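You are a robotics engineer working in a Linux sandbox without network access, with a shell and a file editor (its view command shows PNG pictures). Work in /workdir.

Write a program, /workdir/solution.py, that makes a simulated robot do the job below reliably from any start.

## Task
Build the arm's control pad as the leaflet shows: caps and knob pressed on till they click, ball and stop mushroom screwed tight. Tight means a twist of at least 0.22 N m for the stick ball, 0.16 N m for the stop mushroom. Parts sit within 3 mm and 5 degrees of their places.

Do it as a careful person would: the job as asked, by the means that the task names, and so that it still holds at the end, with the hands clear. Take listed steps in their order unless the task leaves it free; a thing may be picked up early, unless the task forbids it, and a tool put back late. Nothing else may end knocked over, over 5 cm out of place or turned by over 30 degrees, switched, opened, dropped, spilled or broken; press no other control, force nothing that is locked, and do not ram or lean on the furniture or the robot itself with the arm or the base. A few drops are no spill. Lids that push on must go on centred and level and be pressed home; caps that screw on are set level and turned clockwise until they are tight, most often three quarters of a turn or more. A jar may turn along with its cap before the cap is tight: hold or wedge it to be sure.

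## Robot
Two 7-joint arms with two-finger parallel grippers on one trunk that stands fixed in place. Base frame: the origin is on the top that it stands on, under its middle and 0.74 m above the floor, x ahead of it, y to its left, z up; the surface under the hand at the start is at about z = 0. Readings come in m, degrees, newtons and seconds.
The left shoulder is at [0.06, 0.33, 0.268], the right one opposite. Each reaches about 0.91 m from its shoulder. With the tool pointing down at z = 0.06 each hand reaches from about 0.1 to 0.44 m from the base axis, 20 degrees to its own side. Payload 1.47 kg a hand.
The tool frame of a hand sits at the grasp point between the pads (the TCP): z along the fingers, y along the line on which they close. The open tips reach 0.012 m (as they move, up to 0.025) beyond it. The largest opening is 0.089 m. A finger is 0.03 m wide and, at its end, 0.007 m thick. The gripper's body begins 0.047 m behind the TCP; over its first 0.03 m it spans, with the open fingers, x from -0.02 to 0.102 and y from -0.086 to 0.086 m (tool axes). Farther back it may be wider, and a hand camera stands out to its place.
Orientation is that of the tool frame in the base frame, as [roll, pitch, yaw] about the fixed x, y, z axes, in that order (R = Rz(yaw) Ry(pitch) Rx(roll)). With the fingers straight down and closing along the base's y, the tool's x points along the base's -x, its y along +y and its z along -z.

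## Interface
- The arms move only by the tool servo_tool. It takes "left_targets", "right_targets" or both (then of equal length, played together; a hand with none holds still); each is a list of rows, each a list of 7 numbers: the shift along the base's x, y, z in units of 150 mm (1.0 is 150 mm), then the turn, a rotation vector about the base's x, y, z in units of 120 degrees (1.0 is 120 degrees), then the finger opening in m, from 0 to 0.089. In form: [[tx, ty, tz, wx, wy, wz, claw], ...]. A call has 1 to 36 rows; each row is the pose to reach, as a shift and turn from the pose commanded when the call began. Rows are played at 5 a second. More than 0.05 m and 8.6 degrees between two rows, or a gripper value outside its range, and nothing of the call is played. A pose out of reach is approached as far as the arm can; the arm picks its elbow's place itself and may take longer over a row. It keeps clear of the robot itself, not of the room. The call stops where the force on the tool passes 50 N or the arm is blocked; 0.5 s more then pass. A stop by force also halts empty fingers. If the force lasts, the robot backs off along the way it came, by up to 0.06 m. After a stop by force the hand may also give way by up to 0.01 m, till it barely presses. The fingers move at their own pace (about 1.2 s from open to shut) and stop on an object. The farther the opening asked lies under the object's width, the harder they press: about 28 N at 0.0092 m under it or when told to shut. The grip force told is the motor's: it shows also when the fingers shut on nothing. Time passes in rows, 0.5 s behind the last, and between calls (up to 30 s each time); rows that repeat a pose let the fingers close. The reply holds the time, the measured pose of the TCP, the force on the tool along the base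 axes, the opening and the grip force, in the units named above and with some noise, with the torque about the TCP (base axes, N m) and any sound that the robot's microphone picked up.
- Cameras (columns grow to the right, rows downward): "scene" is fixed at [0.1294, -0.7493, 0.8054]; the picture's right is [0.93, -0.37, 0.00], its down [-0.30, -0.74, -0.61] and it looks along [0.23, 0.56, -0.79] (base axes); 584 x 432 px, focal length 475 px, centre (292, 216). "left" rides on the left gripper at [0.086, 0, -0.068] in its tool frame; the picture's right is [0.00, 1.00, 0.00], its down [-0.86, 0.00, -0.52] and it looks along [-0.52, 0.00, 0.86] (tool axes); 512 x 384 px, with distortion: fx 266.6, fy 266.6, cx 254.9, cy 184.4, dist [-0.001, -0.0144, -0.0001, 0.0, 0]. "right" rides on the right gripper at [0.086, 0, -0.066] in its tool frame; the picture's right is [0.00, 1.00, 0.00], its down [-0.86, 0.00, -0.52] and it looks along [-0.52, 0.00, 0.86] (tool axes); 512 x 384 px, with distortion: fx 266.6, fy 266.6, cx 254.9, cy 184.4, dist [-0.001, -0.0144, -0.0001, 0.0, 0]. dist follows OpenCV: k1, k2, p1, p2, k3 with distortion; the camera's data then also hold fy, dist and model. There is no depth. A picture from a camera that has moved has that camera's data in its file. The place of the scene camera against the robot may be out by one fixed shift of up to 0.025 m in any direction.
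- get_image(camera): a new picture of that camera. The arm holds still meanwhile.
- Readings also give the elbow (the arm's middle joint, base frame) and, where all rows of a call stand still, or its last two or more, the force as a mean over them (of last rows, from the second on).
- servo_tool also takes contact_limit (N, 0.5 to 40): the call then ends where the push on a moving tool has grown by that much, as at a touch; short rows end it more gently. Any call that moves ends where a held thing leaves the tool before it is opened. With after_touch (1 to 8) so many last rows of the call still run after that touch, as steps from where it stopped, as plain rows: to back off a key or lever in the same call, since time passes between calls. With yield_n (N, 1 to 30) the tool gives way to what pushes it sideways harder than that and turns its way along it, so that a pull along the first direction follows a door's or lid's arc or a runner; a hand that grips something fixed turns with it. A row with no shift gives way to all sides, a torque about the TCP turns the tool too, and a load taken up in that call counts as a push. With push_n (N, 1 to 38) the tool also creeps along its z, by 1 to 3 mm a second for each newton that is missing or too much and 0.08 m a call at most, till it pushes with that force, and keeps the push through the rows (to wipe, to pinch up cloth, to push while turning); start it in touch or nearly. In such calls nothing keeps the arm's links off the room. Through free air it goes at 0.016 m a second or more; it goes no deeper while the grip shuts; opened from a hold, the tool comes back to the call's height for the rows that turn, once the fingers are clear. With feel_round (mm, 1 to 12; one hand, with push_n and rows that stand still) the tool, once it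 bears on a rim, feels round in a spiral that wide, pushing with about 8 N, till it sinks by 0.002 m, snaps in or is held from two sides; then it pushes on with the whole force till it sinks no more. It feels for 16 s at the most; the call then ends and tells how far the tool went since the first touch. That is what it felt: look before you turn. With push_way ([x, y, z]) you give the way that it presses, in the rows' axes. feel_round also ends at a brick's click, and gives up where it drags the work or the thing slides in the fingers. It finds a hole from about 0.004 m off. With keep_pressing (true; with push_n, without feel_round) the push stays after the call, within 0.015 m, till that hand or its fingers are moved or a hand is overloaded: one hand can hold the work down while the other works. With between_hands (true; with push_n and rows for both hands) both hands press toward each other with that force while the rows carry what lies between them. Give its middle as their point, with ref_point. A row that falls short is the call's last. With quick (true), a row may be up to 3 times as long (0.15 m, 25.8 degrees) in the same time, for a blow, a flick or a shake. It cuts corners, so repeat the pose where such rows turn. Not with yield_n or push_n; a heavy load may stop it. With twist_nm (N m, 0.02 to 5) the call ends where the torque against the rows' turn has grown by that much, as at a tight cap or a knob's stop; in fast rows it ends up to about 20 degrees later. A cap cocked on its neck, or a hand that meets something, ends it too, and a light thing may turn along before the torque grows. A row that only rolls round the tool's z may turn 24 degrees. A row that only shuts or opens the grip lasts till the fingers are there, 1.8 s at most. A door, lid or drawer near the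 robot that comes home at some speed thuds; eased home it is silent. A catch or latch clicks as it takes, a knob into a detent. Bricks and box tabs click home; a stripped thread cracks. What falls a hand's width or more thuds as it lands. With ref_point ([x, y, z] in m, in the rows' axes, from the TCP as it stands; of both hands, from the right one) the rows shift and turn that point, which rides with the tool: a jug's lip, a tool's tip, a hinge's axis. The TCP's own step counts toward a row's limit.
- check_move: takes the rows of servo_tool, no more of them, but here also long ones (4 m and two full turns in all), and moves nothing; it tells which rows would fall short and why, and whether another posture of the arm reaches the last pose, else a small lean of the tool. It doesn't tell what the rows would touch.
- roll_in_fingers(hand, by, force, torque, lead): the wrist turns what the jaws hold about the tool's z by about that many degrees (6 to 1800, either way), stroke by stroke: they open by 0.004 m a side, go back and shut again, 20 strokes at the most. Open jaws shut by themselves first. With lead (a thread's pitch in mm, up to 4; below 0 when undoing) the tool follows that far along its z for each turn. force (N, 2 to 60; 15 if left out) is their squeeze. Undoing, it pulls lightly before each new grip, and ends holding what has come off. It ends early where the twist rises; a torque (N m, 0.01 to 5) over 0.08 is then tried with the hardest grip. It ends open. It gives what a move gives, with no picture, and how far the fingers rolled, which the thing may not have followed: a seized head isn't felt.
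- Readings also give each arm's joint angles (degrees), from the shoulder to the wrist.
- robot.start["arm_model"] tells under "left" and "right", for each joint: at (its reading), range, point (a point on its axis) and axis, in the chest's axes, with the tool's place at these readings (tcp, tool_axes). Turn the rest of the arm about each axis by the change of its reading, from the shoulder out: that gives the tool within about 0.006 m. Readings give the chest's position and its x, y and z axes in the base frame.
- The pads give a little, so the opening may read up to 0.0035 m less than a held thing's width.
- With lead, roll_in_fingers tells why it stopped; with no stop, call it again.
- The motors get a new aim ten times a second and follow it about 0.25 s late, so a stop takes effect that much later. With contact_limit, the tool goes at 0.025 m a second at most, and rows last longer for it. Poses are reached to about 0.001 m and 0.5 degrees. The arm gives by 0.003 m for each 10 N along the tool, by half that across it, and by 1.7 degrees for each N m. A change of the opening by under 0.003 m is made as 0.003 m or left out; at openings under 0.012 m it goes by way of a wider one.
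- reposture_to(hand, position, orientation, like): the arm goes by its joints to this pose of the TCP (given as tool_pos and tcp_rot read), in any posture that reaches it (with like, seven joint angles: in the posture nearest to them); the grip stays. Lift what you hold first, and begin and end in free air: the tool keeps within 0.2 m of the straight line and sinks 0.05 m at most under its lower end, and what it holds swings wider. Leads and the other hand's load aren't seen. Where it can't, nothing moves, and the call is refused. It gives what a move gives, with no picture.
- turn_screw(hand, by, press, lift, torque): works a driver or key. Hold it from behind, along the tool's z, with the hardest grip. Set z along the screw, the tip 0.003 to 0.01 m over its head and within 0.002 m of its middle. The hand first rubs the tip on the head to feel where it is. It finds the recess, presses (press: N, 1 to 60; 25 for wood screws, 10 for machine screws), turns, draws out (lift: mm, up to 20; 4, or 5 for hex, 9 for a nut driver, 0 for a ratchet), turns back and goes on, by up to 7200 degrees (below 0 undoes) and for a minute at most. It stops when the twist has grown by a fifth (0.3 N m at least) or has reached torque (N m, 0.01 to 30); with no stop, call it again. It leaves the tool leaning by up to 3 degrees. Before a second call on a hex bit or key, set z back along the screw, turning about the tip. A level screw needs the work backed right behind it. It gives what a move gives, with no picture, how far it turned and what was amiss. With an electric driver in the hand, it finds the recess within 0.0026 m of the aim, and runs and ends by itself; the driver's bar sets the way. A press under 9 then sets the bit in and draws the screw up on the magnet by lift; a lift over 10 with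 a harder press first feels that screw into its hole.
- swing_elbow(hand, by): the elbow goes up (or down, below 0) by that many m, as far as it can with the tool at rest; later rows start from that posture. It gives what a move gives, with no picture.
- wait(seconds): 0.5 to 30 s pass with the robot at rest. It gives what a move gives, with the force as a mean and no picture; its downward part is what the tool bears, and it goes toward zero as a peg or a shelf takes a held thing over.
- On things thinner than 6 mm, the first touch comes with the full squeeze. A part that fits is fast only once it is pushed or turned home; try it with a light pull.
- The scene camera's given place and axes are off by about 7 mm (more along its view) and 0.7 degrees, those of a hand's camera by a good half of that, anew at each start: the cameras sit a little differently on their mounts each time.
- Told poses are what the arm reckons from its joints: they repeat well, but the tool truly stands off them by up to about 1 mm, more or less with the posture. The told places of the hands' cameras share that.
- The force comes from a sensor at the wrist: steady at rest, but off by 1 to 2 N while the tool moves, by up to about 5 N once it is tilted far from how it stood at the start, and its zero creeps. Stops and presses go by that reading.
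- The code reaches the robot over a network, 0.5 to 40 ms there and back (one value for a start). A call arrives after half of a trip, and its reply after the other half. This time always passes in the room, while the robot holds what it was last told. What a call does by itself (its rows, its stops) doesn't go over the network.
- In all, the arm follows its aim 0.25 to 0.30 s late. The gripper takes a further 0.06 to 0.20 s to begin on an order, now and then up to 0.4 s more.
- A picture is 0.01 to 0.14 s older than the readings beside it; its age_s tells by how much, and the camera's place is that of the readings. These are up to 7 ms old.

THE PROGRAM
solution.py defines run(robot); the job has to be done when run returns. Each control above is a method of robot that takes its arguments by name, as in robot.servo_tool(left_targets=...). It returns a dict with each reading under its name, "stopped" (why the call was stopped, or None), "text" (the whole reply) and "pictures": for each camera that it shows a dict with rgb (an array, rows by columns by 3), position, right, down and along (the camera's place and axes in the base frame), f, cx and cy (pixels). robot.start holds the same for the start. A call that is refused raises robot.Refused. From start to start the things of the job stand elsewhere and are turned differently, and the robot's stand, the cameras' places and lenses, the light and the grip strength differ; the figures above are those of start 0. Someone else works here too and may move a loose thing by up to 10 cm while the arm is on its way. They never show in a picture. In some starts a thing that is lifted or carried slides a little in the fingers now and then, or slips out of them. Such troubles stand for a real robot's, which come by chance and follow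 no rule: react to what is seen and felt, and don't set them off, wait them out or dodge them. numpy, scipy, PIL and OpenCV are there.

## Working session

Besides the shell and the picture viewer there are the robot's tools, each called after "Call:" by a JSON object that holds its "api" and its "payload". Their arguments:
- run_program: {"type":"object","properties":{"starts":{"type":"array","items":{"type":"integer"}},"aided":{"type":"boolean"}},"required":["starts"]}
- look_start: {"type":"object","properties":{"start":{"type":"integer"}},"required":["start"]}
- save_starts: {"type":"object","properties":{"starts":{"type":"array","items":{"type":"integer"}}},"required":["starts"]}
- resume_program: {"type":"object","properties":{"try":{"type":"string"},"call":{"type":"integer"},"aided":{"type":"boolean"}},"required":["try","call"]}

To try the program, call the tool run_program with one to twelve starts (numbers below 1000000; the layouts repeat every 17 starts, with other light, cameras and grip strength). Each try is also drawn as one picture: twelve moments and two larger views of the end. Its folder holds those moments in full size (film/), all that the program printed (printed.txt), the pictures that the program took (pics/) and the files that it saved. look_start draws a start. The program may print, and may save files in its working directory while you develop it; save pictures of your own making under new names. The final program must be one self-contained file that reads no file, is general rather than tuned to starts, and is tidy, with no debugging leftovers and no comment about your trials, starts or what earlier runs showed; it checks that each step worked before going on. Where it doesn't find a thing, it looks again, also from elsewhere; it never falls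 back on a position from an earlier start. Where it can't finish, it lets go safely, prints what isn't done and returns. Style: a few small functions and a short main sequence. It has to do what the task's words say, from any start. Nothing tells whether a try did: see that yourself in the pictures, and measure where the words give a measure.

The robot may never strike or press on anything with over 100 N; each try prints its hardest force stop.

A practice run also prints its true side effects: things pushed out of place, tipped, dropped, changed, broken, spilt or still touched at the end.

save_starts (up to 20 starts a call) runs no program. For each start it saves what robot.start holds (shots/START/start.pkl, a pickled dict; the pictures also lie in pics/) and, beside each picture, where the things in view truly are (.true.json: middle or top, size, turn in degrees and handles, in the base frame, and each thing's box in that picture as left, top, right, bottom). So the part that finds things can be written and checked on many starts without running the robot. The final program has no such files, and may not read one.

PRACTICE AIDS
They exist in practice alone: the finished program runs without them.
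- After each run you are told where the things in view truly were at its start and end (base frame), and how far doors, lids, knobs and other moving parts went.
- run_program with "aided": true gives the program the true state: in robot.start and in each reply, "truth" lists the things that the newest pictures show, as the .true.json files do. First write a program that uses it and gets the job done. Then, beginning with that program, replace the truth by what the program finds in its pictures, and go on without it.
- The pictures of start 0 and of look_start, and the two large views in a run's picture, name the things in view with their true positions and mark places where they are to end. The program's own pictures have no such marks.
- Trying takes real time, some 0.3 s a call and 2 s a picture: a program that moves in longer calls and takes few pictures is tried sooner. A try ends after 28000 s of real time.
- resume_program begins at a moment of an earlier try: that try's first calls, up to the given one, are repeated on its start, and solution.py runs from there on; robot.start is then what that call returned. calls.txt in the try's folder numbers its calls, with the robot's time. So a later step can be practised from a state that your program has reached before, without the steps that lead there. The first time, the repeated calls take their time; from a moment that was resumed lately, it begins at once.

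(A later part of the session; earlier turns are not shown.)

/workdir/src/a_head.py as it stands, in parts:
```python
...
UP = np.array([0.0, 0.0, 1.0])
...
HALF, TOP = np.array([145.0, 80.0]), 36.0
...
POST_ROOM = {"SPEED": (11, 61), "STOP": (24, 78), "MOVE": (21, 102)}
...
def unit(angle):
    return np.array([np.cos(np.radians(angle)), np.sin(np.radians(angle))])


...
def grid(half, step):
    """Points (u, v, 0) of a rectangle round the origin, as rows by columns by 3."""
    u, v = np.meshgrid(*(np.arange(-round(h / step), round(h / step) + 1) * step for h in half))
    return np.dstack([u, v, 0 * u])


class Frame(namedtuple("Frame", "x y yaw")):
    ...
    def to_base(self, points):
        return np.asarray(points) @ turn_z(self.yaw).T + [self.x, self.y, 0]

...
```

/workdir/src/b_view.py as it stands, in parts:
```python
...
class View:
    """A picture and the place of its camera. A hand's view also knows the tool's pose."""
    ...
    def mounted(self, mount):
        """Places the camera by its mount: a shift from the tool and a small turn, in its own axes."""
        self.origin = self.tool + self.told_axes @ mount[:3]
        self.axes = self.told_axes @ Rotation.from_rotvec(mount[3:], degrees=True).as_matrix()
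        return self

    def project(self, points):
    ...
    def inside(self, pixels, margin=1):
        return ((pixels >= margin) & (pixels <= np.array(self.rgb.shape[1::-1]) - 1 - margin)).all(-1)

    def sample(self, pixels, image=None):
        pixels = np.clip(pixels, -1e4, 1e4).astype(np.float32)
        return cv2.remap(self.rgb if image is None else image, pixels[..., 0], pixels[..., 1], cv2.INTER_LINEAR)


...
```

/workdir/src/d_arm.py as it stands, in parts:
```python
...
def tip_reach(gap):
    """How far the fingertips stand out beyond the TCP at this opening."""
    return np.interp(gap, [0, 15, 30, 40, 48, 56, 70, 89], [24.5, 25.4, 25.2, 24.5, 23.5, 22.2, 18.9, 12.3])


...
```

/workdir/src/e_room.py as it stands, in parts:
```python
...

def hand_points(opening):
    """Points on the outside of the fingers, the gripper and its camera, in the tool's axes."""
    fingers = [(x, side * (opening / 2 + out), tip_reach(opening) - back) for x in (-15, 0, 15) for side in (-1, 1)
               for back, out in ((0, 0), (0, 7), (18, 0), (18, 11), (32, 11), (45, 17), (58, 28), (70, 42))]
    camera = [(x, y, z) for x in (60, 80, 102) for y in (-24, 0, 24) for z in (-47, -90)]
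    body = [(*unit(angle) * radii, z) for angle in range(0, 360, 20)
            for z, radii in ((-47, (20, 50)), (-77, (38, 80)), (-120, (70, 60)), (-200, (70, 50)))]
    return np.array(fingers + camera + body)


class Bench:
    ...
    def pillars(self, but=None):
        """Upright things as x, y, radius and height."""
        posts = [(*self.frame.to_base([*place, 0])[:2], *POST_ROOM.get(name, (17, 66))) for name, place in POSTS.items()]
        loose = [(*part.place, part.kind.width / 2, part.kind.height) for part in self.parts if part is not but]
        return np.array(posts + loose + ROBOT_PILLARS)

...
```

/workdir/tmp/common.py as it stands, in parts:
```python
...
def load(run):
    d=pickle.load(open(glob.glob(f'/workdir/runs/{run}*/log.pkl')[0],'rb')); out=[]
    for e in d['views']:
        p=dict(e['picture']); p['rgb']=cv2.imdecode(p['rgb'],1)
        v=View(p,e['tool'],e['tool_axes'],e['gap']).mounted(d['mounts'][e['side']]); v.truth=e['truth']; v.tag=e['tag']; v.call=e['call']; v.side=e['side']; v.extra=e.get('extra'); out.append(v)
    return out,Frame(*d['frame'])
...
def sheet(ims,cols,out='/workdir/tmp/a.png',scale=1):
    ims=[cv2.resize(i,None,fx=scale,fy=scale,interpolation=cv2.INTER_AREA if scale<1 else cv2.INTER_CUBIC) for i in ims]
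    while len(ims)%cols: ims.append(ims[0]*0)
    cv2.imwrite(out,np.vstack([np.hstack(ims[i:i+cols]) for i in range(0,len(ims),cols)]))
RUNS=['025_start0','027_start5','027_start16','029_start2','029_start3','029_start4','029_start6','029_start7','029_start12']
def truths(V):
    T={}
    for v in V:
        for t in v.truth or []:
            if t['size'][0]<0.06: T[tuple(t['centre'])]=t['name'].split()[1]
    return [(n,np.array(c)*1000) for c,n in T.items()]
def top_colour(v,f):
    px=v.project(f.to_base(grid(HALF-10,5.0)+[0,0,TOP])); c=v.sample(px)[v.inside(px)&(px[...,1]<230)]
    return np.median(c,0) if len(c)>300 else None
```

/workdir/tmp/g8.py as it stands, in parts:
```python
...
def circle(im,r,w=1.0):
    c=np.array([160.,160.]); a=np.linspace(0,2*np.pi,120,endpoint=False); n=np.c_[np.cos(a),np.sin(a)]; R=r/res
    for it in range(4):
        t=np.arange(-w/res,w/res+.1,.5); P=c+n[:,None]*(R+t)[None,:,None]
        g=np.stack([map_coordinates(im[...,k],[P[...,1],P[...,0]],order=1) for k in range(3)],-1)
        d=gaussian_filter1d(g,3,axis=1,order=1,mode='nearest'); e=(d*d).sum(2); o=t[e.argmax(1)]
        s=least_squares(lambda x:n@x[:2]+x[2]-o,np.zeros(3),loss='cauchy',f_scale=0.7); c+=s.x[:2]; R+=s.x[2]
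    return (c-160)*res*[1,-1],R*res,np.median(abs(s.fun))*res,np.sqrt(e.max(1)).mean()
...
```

View /workdir/tmp/a.png

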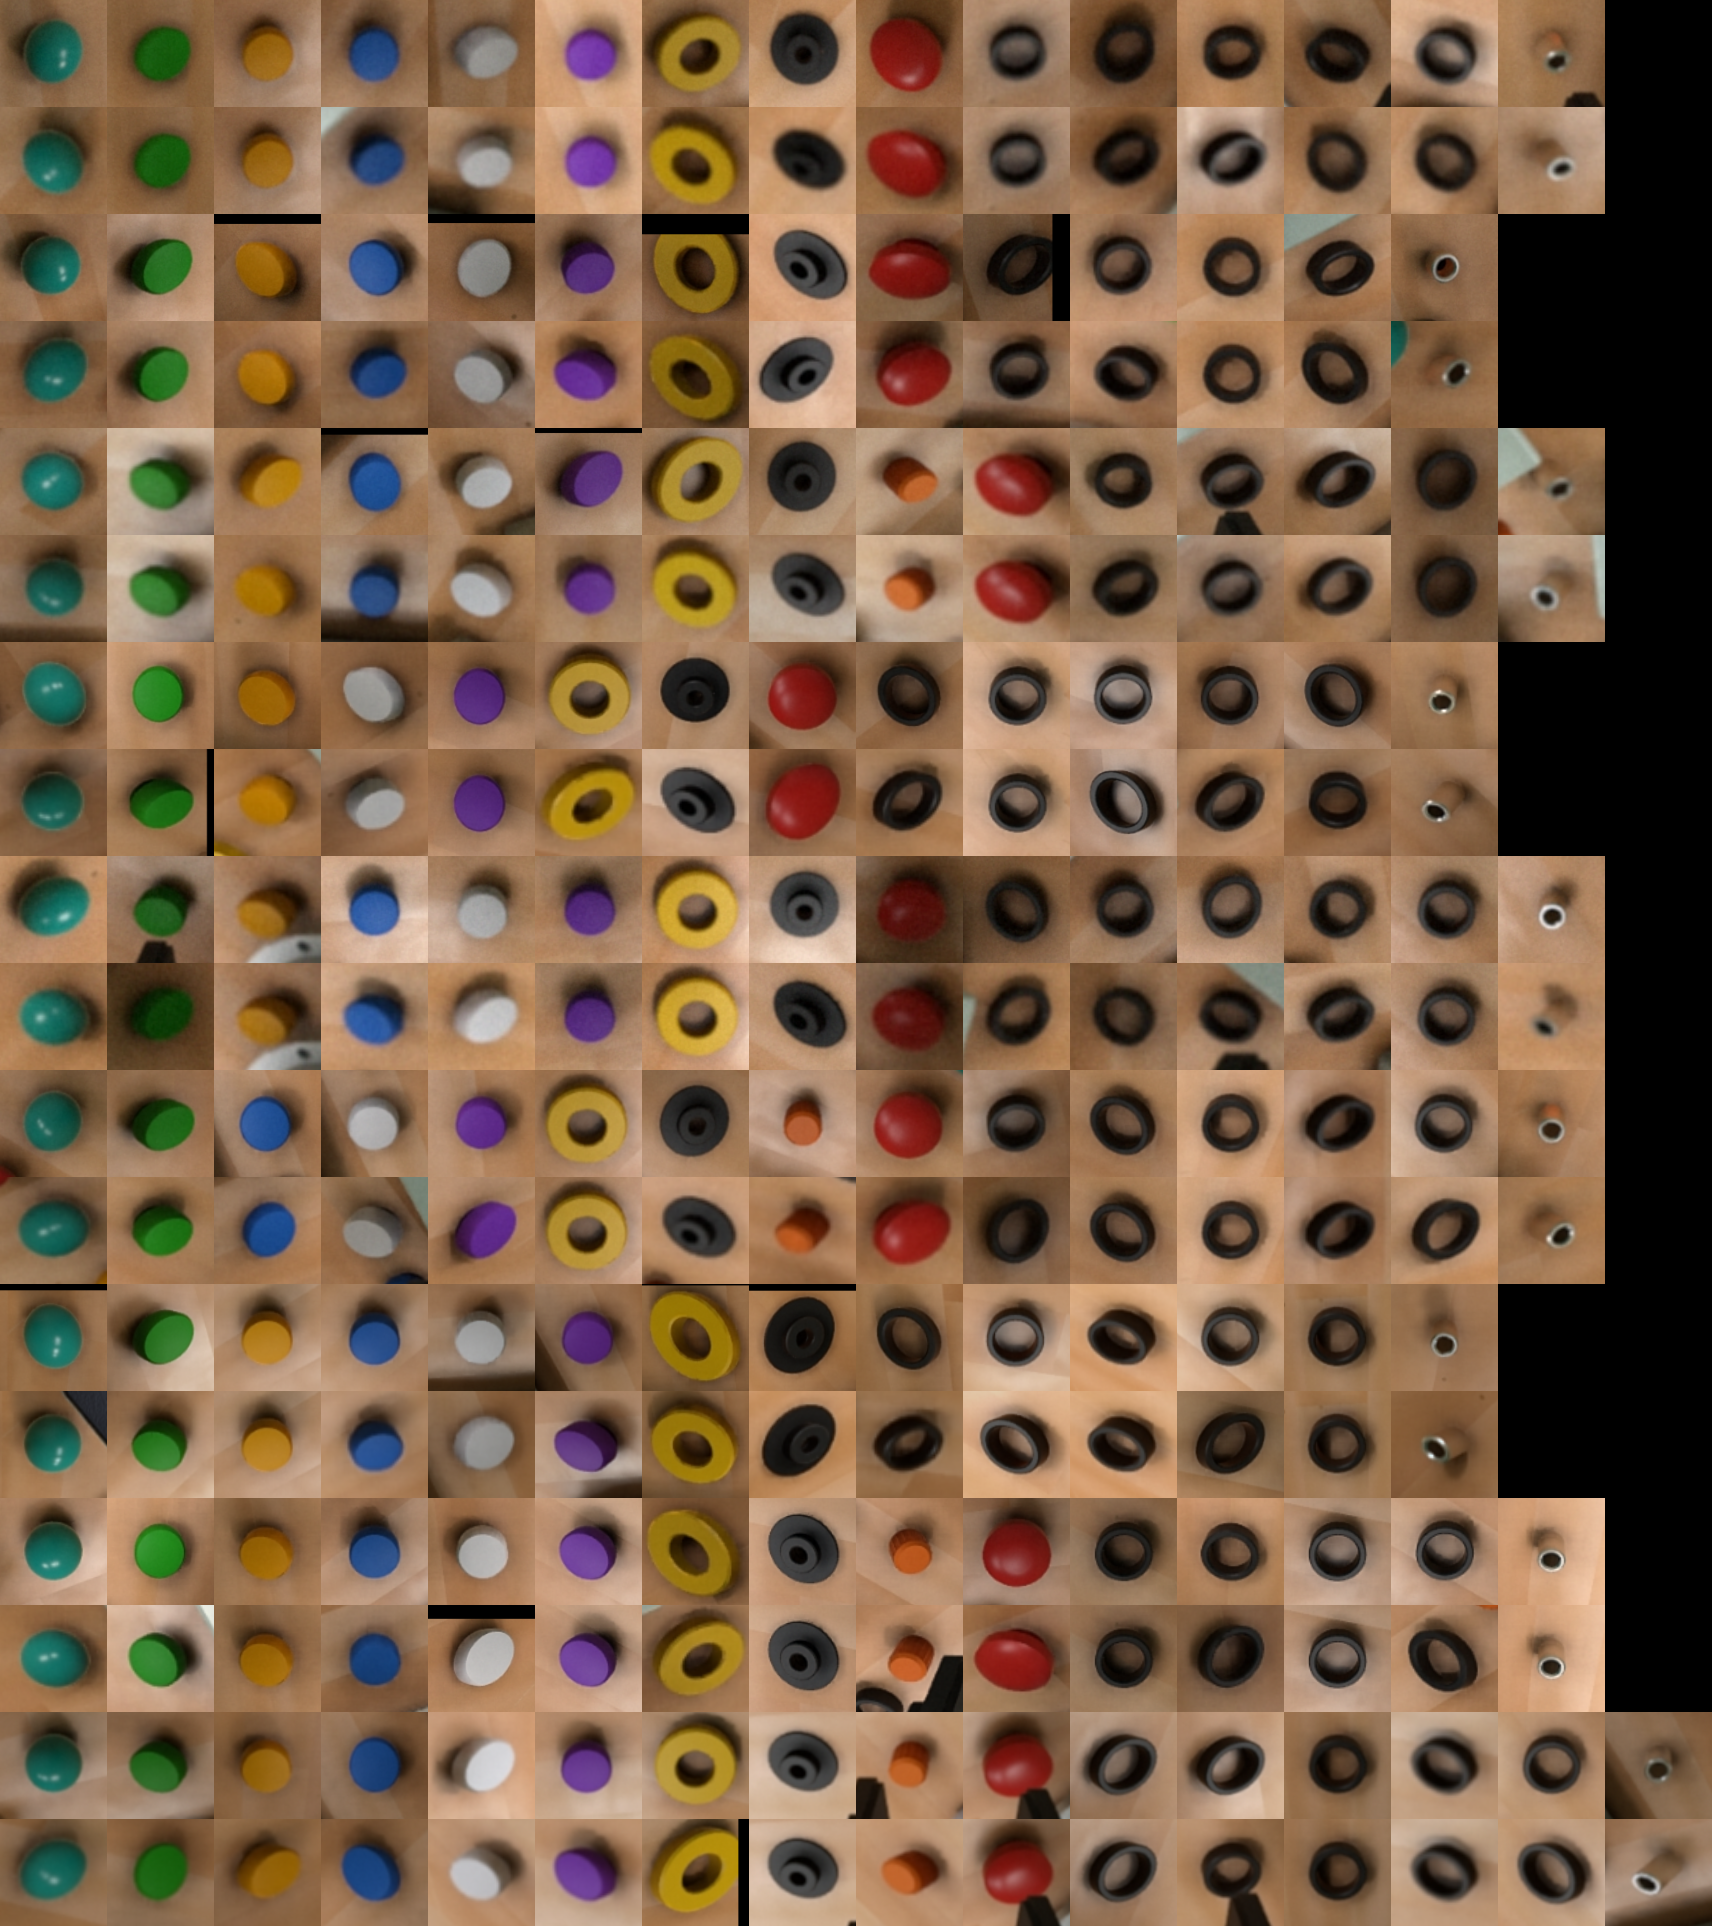

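```bash
cd /workdir; cat > tmp/t8.py <<'E'
exec(open('tmp/common.py').read())
import collections
def feat(c): 
    l=np.log(c+12); return np.stack([l[...,0]-l[...,1],l[...,1]-l[...,2],l.mean(-1)],-1)
D=collections.defaultdict(list)
RZ=dict(ball=(8,28),cap=(7,20),collar=(17,12),disc=(16,2),knob=(5,20),mushroom=(10,25),ring=(15,12),sleeve=(6.5,22))
for run in RUNS:
    V,f=load(run); C=[top_colour(v,f) for v in V]; C=np.array([c for c in C if c is not None])
    gain=np.array([.93,1,.92])*150/np.median(C,0)
    for n,c in truths(V):
        r,z=RZ[n]; A=unit(np.arange(0,360,20)).T; o=[]
        for v in V:
            if v.inside(v.project(c),30) and v.project(c)[1]<205 and np.linalg.norm(v.origin-c)<400:
                o.append(np.median(v.sample(v.project(np.c_[c[:2]+r*A,np.full(18,z)])[None])[0],0)*gain)
                D['wood'].append(np.median(v.sample(v.project(np.c_[c[:2]+35*A,np.full(18,0)])[None])[0],0)*gain)
        if not o: continue
        if n=='cap':
            h,s,_=cv2.cvtColor(np.median(o,0)[None,None].astype(np.float32),cv2.COLOR_RGB2HSV)[0,0]
            n='white' if s<.25 else 'amber' if h<60 else 'green' if h<150 else 'blue' if h<240 else 'purple'
        D[n]+=o
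for n,o in D.items():
    o=np.array(o); F=feat(o); print(n,len(o),np.median(o,0).round(),np.percentile(F,[2,50,98],axis=0).T.ravel())
import matplotlib; matplotlib.use('Agg')
E
sed -i '$d' tmp/t8.py; cat >> tmp/t8.py <<'E'
im=np.full((900,1800,3),255,np.uint8)
for n,o in D.items():
    for c in o:
        a,b,l=feat(np.array(c)); col=(255,0,255) if n=='sleeve' else tuple(map(int,c[::-1]))
        cv2.circle(im,(int(450+a*220),int(550-b*220)),2,col,-1); cv2.circle(im,(int(1100+(a+b)*350),int(850-(l-3)*320)),2,col,-1)
cv2.imwrite('tmp/a.png',im)
E
python3 tmp/t8.py
```

```text
wood 341 [160. 122.  88.] [0.16 0.25 0.33 0.16 0.29 0.4  4.49 4.88 5.22]
ring 106 [45. 38. 33.] [0.02 0.09 0.22 0.01 0.1  0.25 3.5  3.9  4.62]
disc 17 [54. 53. 51.] [-0.01  0.01  0.05 -0.02  0.02  0.09  3.54  4.17  4.54]
sleeve 22 [132. 114.  91.] [0.03 0.09 0.18 0.04 0.15 0.26 4.54 4.81 5.36]
collar 17 [171. 134.  22.] [0.17 0.22 0.24 0.84 1.28 1.98 4.28 4.53 4.93]
green 36 [ 37. 114.  31.] [-1.18 -0.9  -0.77  0.86  1.01  1.53  3.6   4.2   4.41]
amber 14 [155. 104.  10.] [0.32 0.37 0.4  1.09 1.63 2.12 4.1  4.33 4.65]
blue 30 [ 29.  71. 128.] [-0.79 -0.68 -0.47 -0.58 -0.54 -0.47  4.17  4.38  4.67]
white 28 [165. 164. 162.] [-0.01  0.    0.02 -0.01  0.01  0.03  5.01  5.17  5.37]
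purple 21 [ 97.  46. 139.] [ 0.42  0.59  0.7  -1.03 -0.91 -0.68  4.45  4.57  4.79]
ball 24 [ 26. 101.  89.] [-1.29 -1.1  -0.95  0.09  0.13  0.16  4.22  4.32  4.48]
mushroom 19 [133.  26.  19.] [1.01 1.36 1.42 0.04 0.18 0.23 3.73 4.03 4.41]
knob 7 [190. 101.  46.] [0.57 0.59 0.73 0.49 0.67 1.09 4.43 4.7  4.84]
```

View /workdir/tmp/a.png

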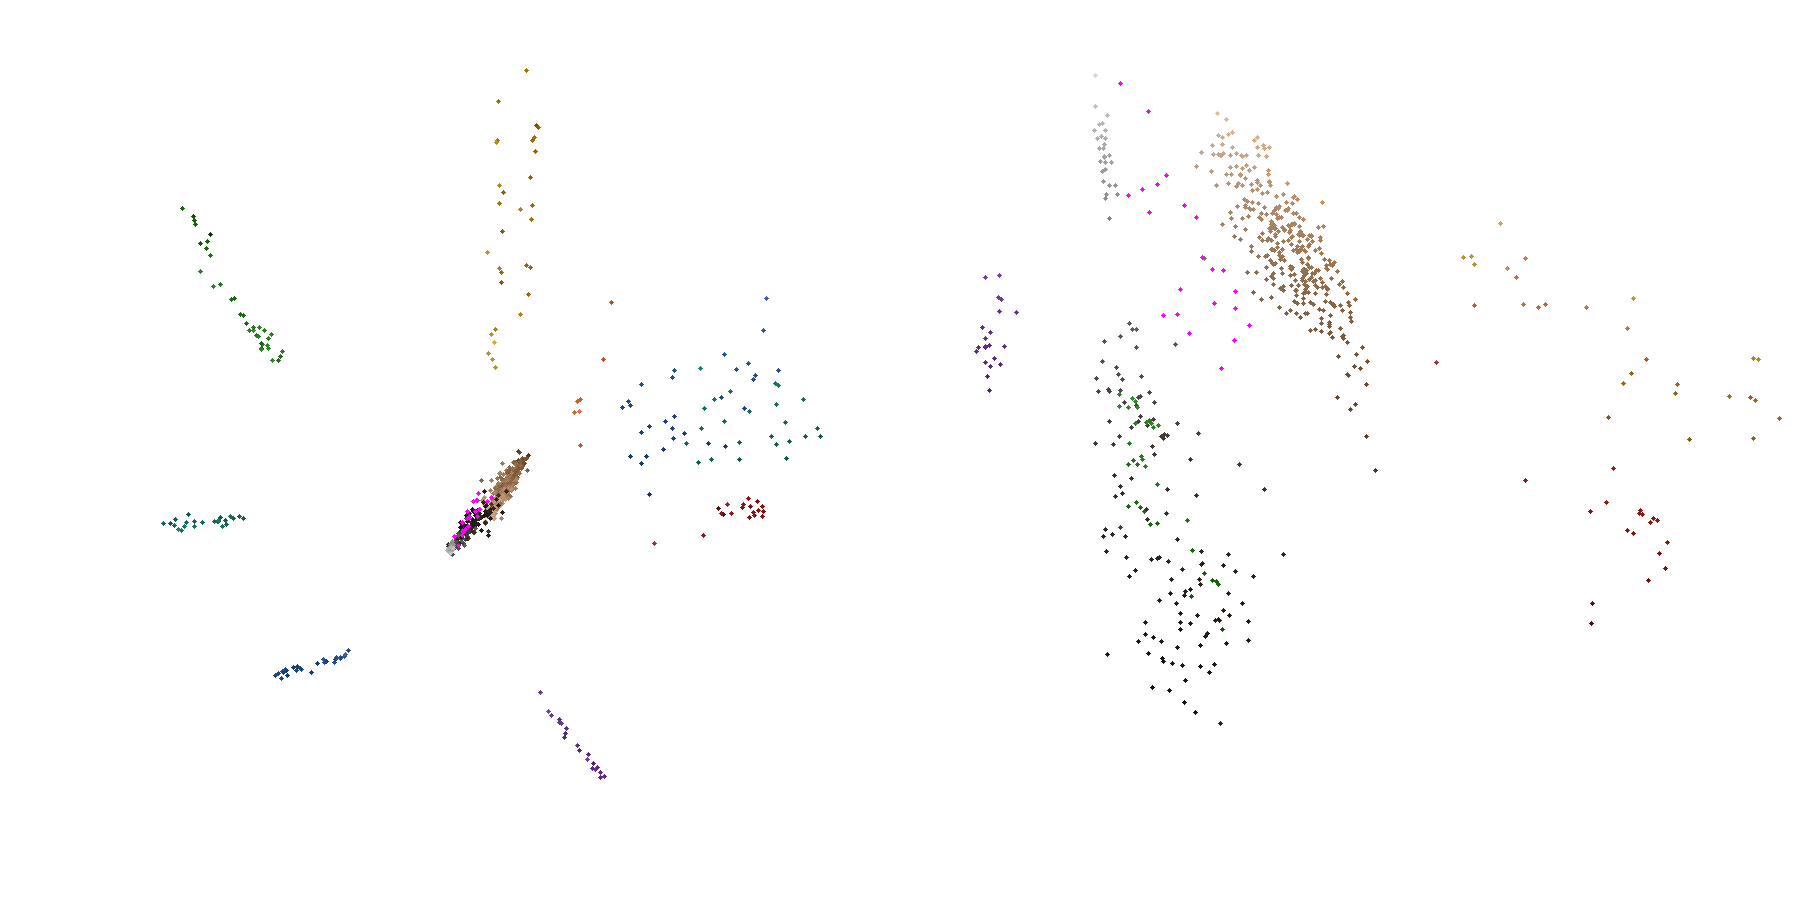

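```bash
cd /workdir; cat > src/a_kinds.py <<'E'


class Kind(namedtuple("Kind", "name colour profile bore width tips rim home")):
    """A sort of part: its outside as (radius, height) corners and the radius of its through hole;
    its width and the height of the fingertips where it is gripped; and the height of its underside
    where it meets its post and where it is home."""

    @property
    def radius(self):
        return max(radius for radius, _ in self.profile)

    @property
    def height(self):
        return self.profile[-1][1]


def cap(name, colour):
    return Kind(name + " cap", colour, ((10.5, 0), (15, 7), (15, 18), (13.5, 20)), 0, 30, 9, 52, 45)


WOOD = (160, 122, 88)
RING = Kind("ring", (42, 38, 36), ((16, 0), (17, 8), (17, 11), (16, 12)), 13, 34, 2, 41, 36)
CAPS = {"HOME": cap("white", (150, 150, 148)), "SLOW": cap("purple", (97, 46, 139)), "GRIP": cap("green", (37, 114, 31)),
        "DROP": cap("amber", (155, 104, 15)), "TURN": cap("blue", (29, 71, 128))}
KNOB = Kind("knob", (180, 90, 35), ((11, 0), (11, 17), (9.5, 20)), 0, 22, 5, 51, 40)
COLLAR = Kind("collar", (171, 134, 25), ((24, 0), (24, 9), (21, 12.5)), 11.5, 47, 2, 48, 36)
MUSHROOM = Kind("mushroom", (133, 26, 19), ((11.5, 0), (20, 13), (20, 19), (16, 23), (9, 26), (0, 27)), 0, 40, 12, 60, 49.5)
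DISC = Kind("dust disc", (50, 49, 47), ((21, 0), (21, 2), (11, 12)), 0, 21, 3, 70, 36)
SLEEVE = Kind("sleeve", (135, 122, 106), ((7.75, 20), (7.75, 22)), 5.25, 15.5, 8, 70, 48)
BALL = Kind("ball", (26, 101, 89), tuple((17.5 * np.cos(a), 14.5 + 17.5 * np.sin(a)) for a in np.linspace(-0.97, 1.57, 24)),
            0, 34.5, 7, 80, 69)
STEPS = [*((RING, post) for post in CAPS), *((kind, post) for post, kind in CAPS.items()), (KNOB, "SPEED"),
         (COLLAR, "STOP"), (MUSHROOM, "STOP"), (DISC, "MOVE"), (SLEEVE, "MOVE"), (BALL, "MOVE")]
E
cat > src/f_parts.py <<'E'


# ---------------------------------------------------------------- seeing parts

Part = namedtuple("Part", "kind place score")
AROUND = unit(np.arange(0, 360, 2.0)).T


def tint(rgb):
    """Red against green, green against blue, and some brightness. Its differences don't depend on the light."""
    return np.log(np.asarray(rgb, np.float32) + 12) @ np.float32([[1, 0, 0.12], [-1, 1, 0.12], [0, -1, 0.12]])


def cover(view, *bodies):
    """A mask of the pixels taken up by convex bodies, each given by points."""
    mask = np.zeros(view.rgb.shape[:2], np.float32)
    for points in bodies:
        pixels = view.project(points[(points - view.origin) @ view.axes[:, 2] > 15])
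        if len(pixels):
            cv2.fillConvexPoly(mask, cv2.convexHull(np.round(pixels).astype(np.int32)), 1)
    return cv2.dilate(mask, np.ones((5, 5)))


def own_fingers(view):
    points = finger_points(view.gap)
    return cover(view, *(view.tool + points[points[:, 1] * side > 0] @ view.tool_axes.T for side in (-1, 1)))


def circle(radius, height):
    return np.c_[radius * AROUND, np.full(len(AROUND), height)]


def outline(view, kind, foot, axes):
    """Points of a part, in its own axes, that lie on its outline, and the ways out of the part there, in pixels."""
    def extremes(points):
        pixels = view.project(foot + points @ axes.T)
        best = (pixels @ ways.T).argmax(0)
        return points[best], pixels[best]

    ways = AROUND[::3]
    points, normals = [extremes(np.vstack([circle(*corner) for corner in kind.profile]))[0]], [ways]
    if kind.bore:
        ends = [extremes(circle(kind.bore, height)) for height in (kind.profile[0][1], kind.height)]
        for (rim, pixels), (_, other) in (ends, ends[::-1]):
            shown = (pixels @ ways.T <= (other * ways).sum(1)).all(1)
            points.append(rim[shown])
            normals.append(-ways[shown])
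    return np.vstack(points), np.vstack(normals)


def edges(view, pixels, normals, reach):
    """Steps along each normal, and how sharply the colour changes at each of them."""
    steps = np.arange(-reach - 2, reach + 2.1, 0.5)
    strip = view.sample(pixels[:, None] + steps[:, None] * normals[:, None])
    return steps[4:-4], np.linalg.norm(gaussian_filter1d(strip, 1.5, axis=1, order=1), axis=-1)[:, 4:-4]


def fit_part(view, kind, foot, axes, hidden, slack, spread):
    """Fits a part's outline to the picture, starting up to slack pixels off. Spread tells how freely it may
    shift along its own axes and tip about its y. Gives its foot, its axes and the share of the outline found."""
    def posed(x):
        return foot + axes @ x[:3], axes @ Rotation.from_euler("y", x[3], degrees=True).as_matrix()

    def drawn_at(x):
        moved, turned = posed(x)
        return view.project(moved + points @ turned.T)

    def errors(x):
        off = ((drawn_at(x) - pixels) * normals).sum(1) + x[4] - offsets
        return np.r_[off * weights, x / [*spread, 0.25] * 0.4]

    x, fit = np.zeros(5), None
    for reach in (slack, 2, 2):
        points, normals = outline(view, kind, *posed(x))
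        pixels = drawn_at(x)
        shown = view.inside(pixels, 3) & (view.sample(pixels[None], hidden)[0] < 0.5)
        if shown.mean() < 0.25:
            return foot, axes, 0.0
        points, normals, pixels = points[shown], normals[shown], pixels[shown]
        steps, sharp = edges(view, pixels, normals, reach)
        rows = np.arange(len(pixels))
        if fit is None:
            shifts = grid((reach, reach), 0.5)[..., :2].reshape(-1, 2)
            shifts = shifts[np.linalg.norm(shifts, axis=1) <= reach]
            shift = shifts[np.sqrt(sharp)[rows, np.round(2 * (shifts @ normals.T + reach)).astype(int)].sum(1).argmax()]
            offsets, weights = normals @ shift, np.ones(len(pixels))
        else:
            best = sharp[:, 1:-1].argmax(1) + 1
            before, peak, after = (sharp[rows, best + k] for k in (-1, 0, 1))
            offsets = steps[best] + np.clip((before - after) / np.minimum(4 * (before - 2 * peak + after), -1e-6), -0.5, 0.5)
            weights = np.minimum(peak / (np.median(peak) + 1e-6), 1)
        fit = least_squares(errors, x, loss="soft_l1", f_scale=0.25, xtol=1e-3)
        x = fit.x
    return *posed(x), np.mean((np.abs(fit.fun[:-5]) < 0.6 * weights) & (peak > 2))


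def likeness(view, kind, foot, hidden):
    """How much of a standing part's outline has the part's colour inside and the table's outside."""
    points, normals = outline(view, kind, foot, np.eye(3))
    pixels, wanted = view.project(foot + points), tint(kind.colour) - tint(WOOD)
    scale = view.focal[0] / np.linalg.norm(foot - view.origin)
    inner, outer = (pixels + side * scale * normals for side in (-min(2.5, (kind.radius - kind.bore) / 2), 3))
    shown = view.inside(outer) & (view.sample(outer[None], hidden)[0] < 0.5)
    if shown.mean() < 0.7:
        return 0.0
    contrast = (tint(view.sample(inner[None])) - tint(view.sample(outer[None])))[0, shown]
    usual = np.median(contrast[:len(AROUND[::3])], axis=0)
    if usual @ wanted < 0.8 * np.linalg.norm(usual) * np.linalg.norm(wanted):
        return 0.0
    return np.clip(contrast @ wanted / (wanted @ wanted) / 0.4, 0, 1).mean()


def hidden_table(view, frame):
    """A mask of what hides the table: the fingers, the console with its posts, and the leaflet."""
    console = [frame.to_base(grid(HALF, 20.0).reshape(-1, 3) + [0, 0, z]) for z in (0, TOP)]
    posts = [frame.to_base(np.vstack([circle(radius, TOP), circle(radius, height)]) + [*POSTS[name], 0])
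             for name in POSTS for radius, height in [POST_ROOM.get(name, (17, 66))]]
    leaflet = [frame.to_base([u, 215 + 0.73 * z, z]) for u in range(-190, 191, 20) for z in range(0, 266, 15)]
    return np.maximum(own_fingers(view), cover(view, np.vstack(console), *posts, np.array(leaflet)))


def see_parts(view, frame, kinds, reach=400, step=1.5):
    """The parts that stand on the table in this view."""
    hidden = hidden_table(view, frame)
    points = grid((reach, reach), step) + [*view.origin[:2], 14]
    pixels = view.project(points)
    free = view.inside(pixels) & (view.sample(pixels, hidden) < 0.5) & (np.linalg.norm(points - view.origin, axis=-1) < 480)
    colours, found = tint(view.sample(pixels)), []
    for kind in kinds:
        wanted = tint(kind.colour) - tint(WOOD)
        like, size = colours @ wanted / (wanted @ wanted), int(1.7 * kind.radius / step) | 1
        mean = [cv2.blur(like * free, (k, k)) / (cv2.blur(np.float32(free), (k, k)) + 1e-3) for k in (size, 2 * size + 5)]
        score = cv2.GaussianBlur(mean[0] - mean[1], (0, 0), 2) * free
        peaks = (score == cv2.dilate(score, np.ones((size, size)))) & (score > 0.2) & (score < 1.8)
        for point in points[peaks]:
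            ray = point - view.origin
            middle = (kind.profile[0][1] + kind.height) / 2
            foot = view.origin + ray * (middle - view.origin[2]) / ray[2] - middle * UP
            slack = round(5 * view.focal[0] / np.linalg.norm(ray)) + 1
            foot, _, share = fit_part(view, kind, foot, np.eye(3), hidden, slack, (20, 20, 0.01, 0.01))
            found.append(Part(kind, foot[:2], likeness(view, kind, foot, hidden) * share))
    return distinct(part for part in found if part.score > 0.3)


def distinct(parts):
    """The best of the parts that would overlap."""
    kept = []
    for part in sorted(parts, key=lambda part: -part.score - (part.kind is not SLEEVE)):
        if all(np.linalg.norm(part.place - other.place) > 0.9 * (part.kind.radius + other.kind.radius) for other in kept):
            kept.append(part)
    return kept
E
python3 - <<'E'
s=open('/workdir/src/e_room.py').read()
old=s[s.index("def hand_points"):s.index("    camera = [")]
new='''def finger_points(opening):
    """Corners of both fingers, in the tool's axes."""
    corners = ((0, 0), (0, 7), (18, 11), (32, 11), (45, 17), (58, 28), (70, 42), (70, 0))
    return np.array([(x, side * (opening / 2 + out), tip_reach(opening) - back)
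                     for x in (-15, 0, 15) for side in (-1, 1) for back, out in corners])


def hand_points(opening):
    """Points on the outside of the fingers, the gripper and its camera, in the tool's axes."""
'''
s=s.replace(old,new).replace("np.array(fingers + camera + body)","np.vstack([finger_points(opening), camera, body])").replace("part.kind.width / 2","part.kind.radius")
open('/workdir/src/e_room.py','w').write(s)
E
cat > tmp/t9.py <<'E'
exec(open('tmp/common.py').read())
KINDS=list(dict.fromkeys(k for k,_ in STEPS))
import collections
good=collections.defaultdict(list); ims=[]
for run in sys.argv[1:] or RUNS:
    V,f=load(run); T=truths(V); t0=time.time()
    for i,v in enumerate(V):
        P=see_parts(v,f,KINDS); hid=hidden_table(v,f); bad=[]
        for p in P:
            m=[(np.linalg.norm(c[:2]-p.place),n) for n,c in T if n in p.kind.name]; d=min(m)[0] if m else 99
            if d<5: good[p.kind.name].append((p.score,d))
            else: bad.append(('FP',p.kind.name,p.place.round(),round(p.score,2),v.project([*p.place,10]).round()))
        for n,c in T:
            px=v.project(circle(22,c[2])+[*c[:2],0])
            if v.inside(px,3).all() and v.sample(px[None],hid).max()<.5 and np.linalg.norm(c-v.origin)<400 and not any(n in p.kind.name and np.linalg.norm(c[:2]-p.place)<5 for p in P):
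                bad.append(('MISS',n,c[:2],round(np.linalg.norm(c-v.origin)),v.project(c).round()))
        for b in bad:
            print(run,i,*b); im=v.sample(b[-1]+grid((30,30),.4)[...,:2]).astype(np.uint8)[...,::-1].copy()
            cv2.putText(im,f'{b[0]} {b[1]}',(2,12),0,.4,(0,255,255)); cv2.putText(im,f'{run[9:]}:{i} {b[3]}',(2,145),0,.4,(0,255,255)); ims.append(im)
    print(run,'s/view',round((time.time()-t0)/len(V),2))
for k,g in good.items(): g=np.array(g); print(k,len(g),'score',np.percentile(g[:,0],[0,5,25,50]),'err',np.percentile(g[:,1],[50,95,100]))
sheet(ims[:96],12)
E
OMP_NUM_THREADS=1 python3 tmp/t9.py > tmp/t9.txt; grep -v -e FP -e MISS tmp/t9.txt; grep -c FP tmp/t9.txt; grep -c MISS tmp/t9.txt
```

```text
025_start0 s/view 2.44
027_start5 s/view 2.82
027_start16 s/view 2.97
029_start2 s/view 2.92
029_start3 s/view 2.52
029_start4 s/view 2.58
029_start6 s/view 2.83
029_start7 s/view 2.81
029_start12 s/view 2.98
white cap 82 score [0.43 0.58 0.72 0.82] err [1.49 2.59 3.66]
ring 190 score [0.43 0.55 0.67 0.75] err [1.13 2.59 4.29]
mushroom 58 score [0.56 0.65 0.73 0.78] err [1.57 2.72 3.39]
blue cap 41 score [0.72 0.82 0.93 0.99] err [1.34 2.65 2.69]
collar 37 score [0.36 0.37 0.46 0.57] err [1.48 3.09 4.  ]
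sleeve 44 score [0.3  0.33 0.5  0.62] err [1.31 2.75 3.72]
amber cap 38 score [0.36 0.5  0.71 0.82] err [2.31 3.94 4.44]
dust disc 28 score [0.87 0.9  1.   1.  ] err [1.18 2.75 3.28]
purple cap 43 score [0.7  0.8  0.9  0.93] err [1.11 2.83 3.33]
green cap 69 score [0.51 0.72 0.83 0.88] err [1.25 2.84 3.15]
ball 23 score [0.51 0.61 0.81 0.93] err [0.81 2.53 3.52]
knob 21 score [0.82 0.83 0.95 0.98] err [0.54 1.27 1.45]
92
52
```

View /workdir/tmp/a.png

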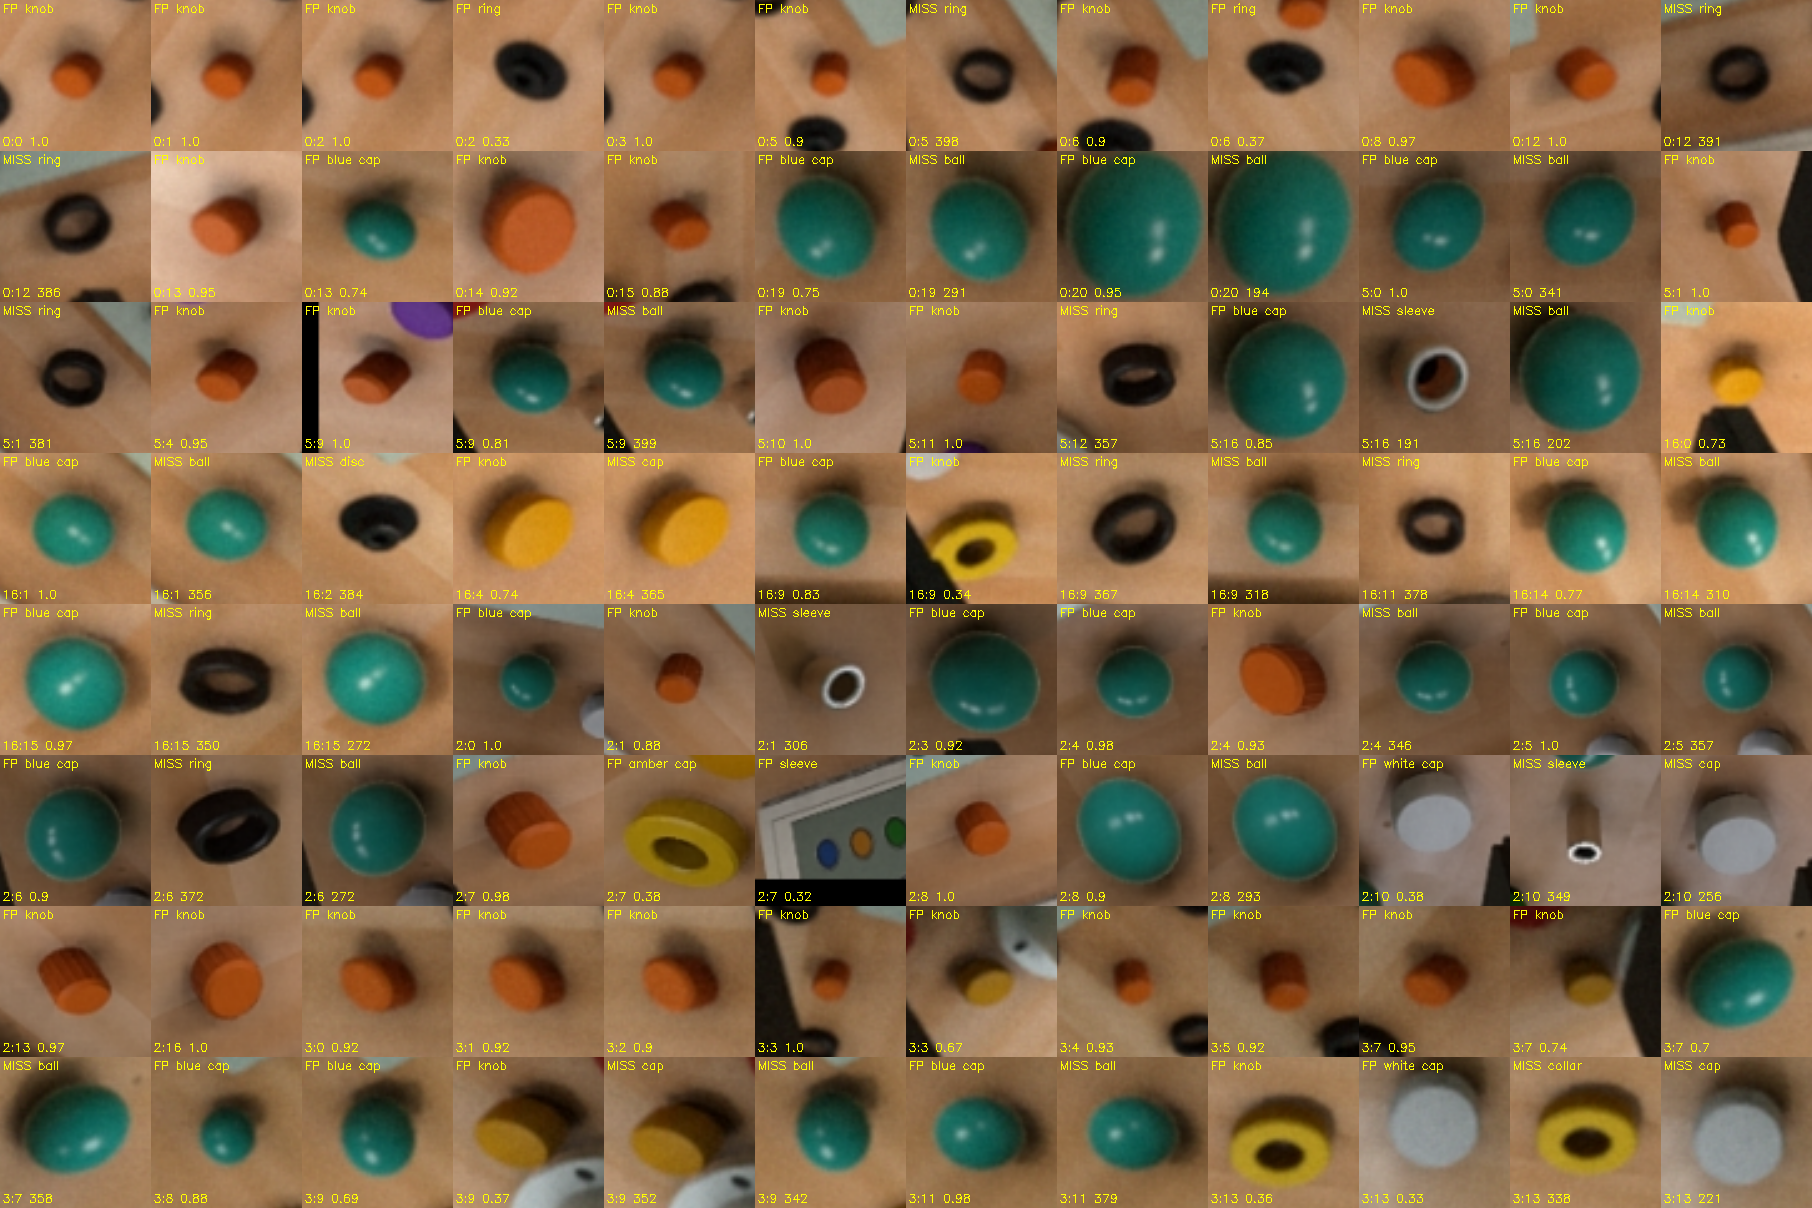

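```bash
cd /workdir; cat > tmp/t10.py <<'E'
exec(open('tmp/common.py').read())
m=np.array([0.33,-37.06,-100.76,-0.33,0.11,-0.42]); ims=[]
def old(r,i):
    p=pickle.load(open(f'runs/{r}_start1/S.pkl','rb'))[i]; return View(p,p['tcp'][0]*1000,p['tcp'][1],p['gap']*1000).mounted(m)
SET=[(RING,'012',1),(CAPS['GRIP'],'012',9),(KNOB,'013',1),(DISC,'013',7),(SLEEVE,'014',5),(COLLAR,'015',3),(MUSHROOM,'017',3),(BALL,'022',7)]
if __name__=='__main__':
  for k,r,i in SET:
    v=old(r,i); foot=v.tool*[1,1,0]; hid=own_fingers(v)
    f,ax,sh=fit_part(v,k,foot,np.eye(3),hid,8,(5,5,.01,.01)); print(k.name,f-foot,sh,v.tool[2])
    c=v.project(f+[0,0,k.height/2]); S=4.; im=(255*(v.sample(c+grid((60,60),1/S)[...,:2]).clip(0,255)/255)**.6).astype(np.uint8)[...,::-1].copy()
    pts,n=outline(v,k,f,ax)
    for p in v.project(f+pts): cv2.circle(im,tuple(((p-c+60)*S).round().astype(int).tolist()),1,(0,255,0) if k.name[0]!='g' else (0,0,255),-1)
    ims.append(im[::-1,::-1])
  sheet(ims,4)
E
python3 tmp/t10.py; python3 -c "
import json
print({t['name']:t['size'] for s in (0,1) for t in json.load(open(f'shots/{s}/pics/000_scene.true.json'))['things']})"
```

```text
ring [0.25 0.15 0.  ] 0.6428571428571429 27.0
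green cap [ 0.96  0.53 -0.  ] 0.85 34.2
knob [-0.01  0.89 -0.  ] 0.65 30.0
dust disc [-0.06  1.03 -0.  ] 0.8333333333333334 27.5
sleeve [-0.39  0.3   0.  ] 0.75 33.300000000000004
collar [-1.67  0.45  0.  ] 0.6063829787234043 25.3
mushroom [-0.71  1.54  0.  ] 0.6 36.5
ball [-0.1  -0.11 -0.  ] 0.8666666666666667 32.099999999999994
{'pad console': [0.29, 0.16, 0.08], 'button ring': [0.034, 0.034, 0.012], 'dust disc': [0.042, 0.042, 0.012], 'stick sleeve': [0.016, 0.015, 0.022], 'stop collar': [0.048, 0.048, 0.012], 'button cap': [0.03, 0.03, 0.02], 'stick ball': [0.035, 0.035, 0.032], 'stop mushroom': [0.04, 0.04, 0.027], 'speed knob': [0.022, 0.022, 0.02]}
```

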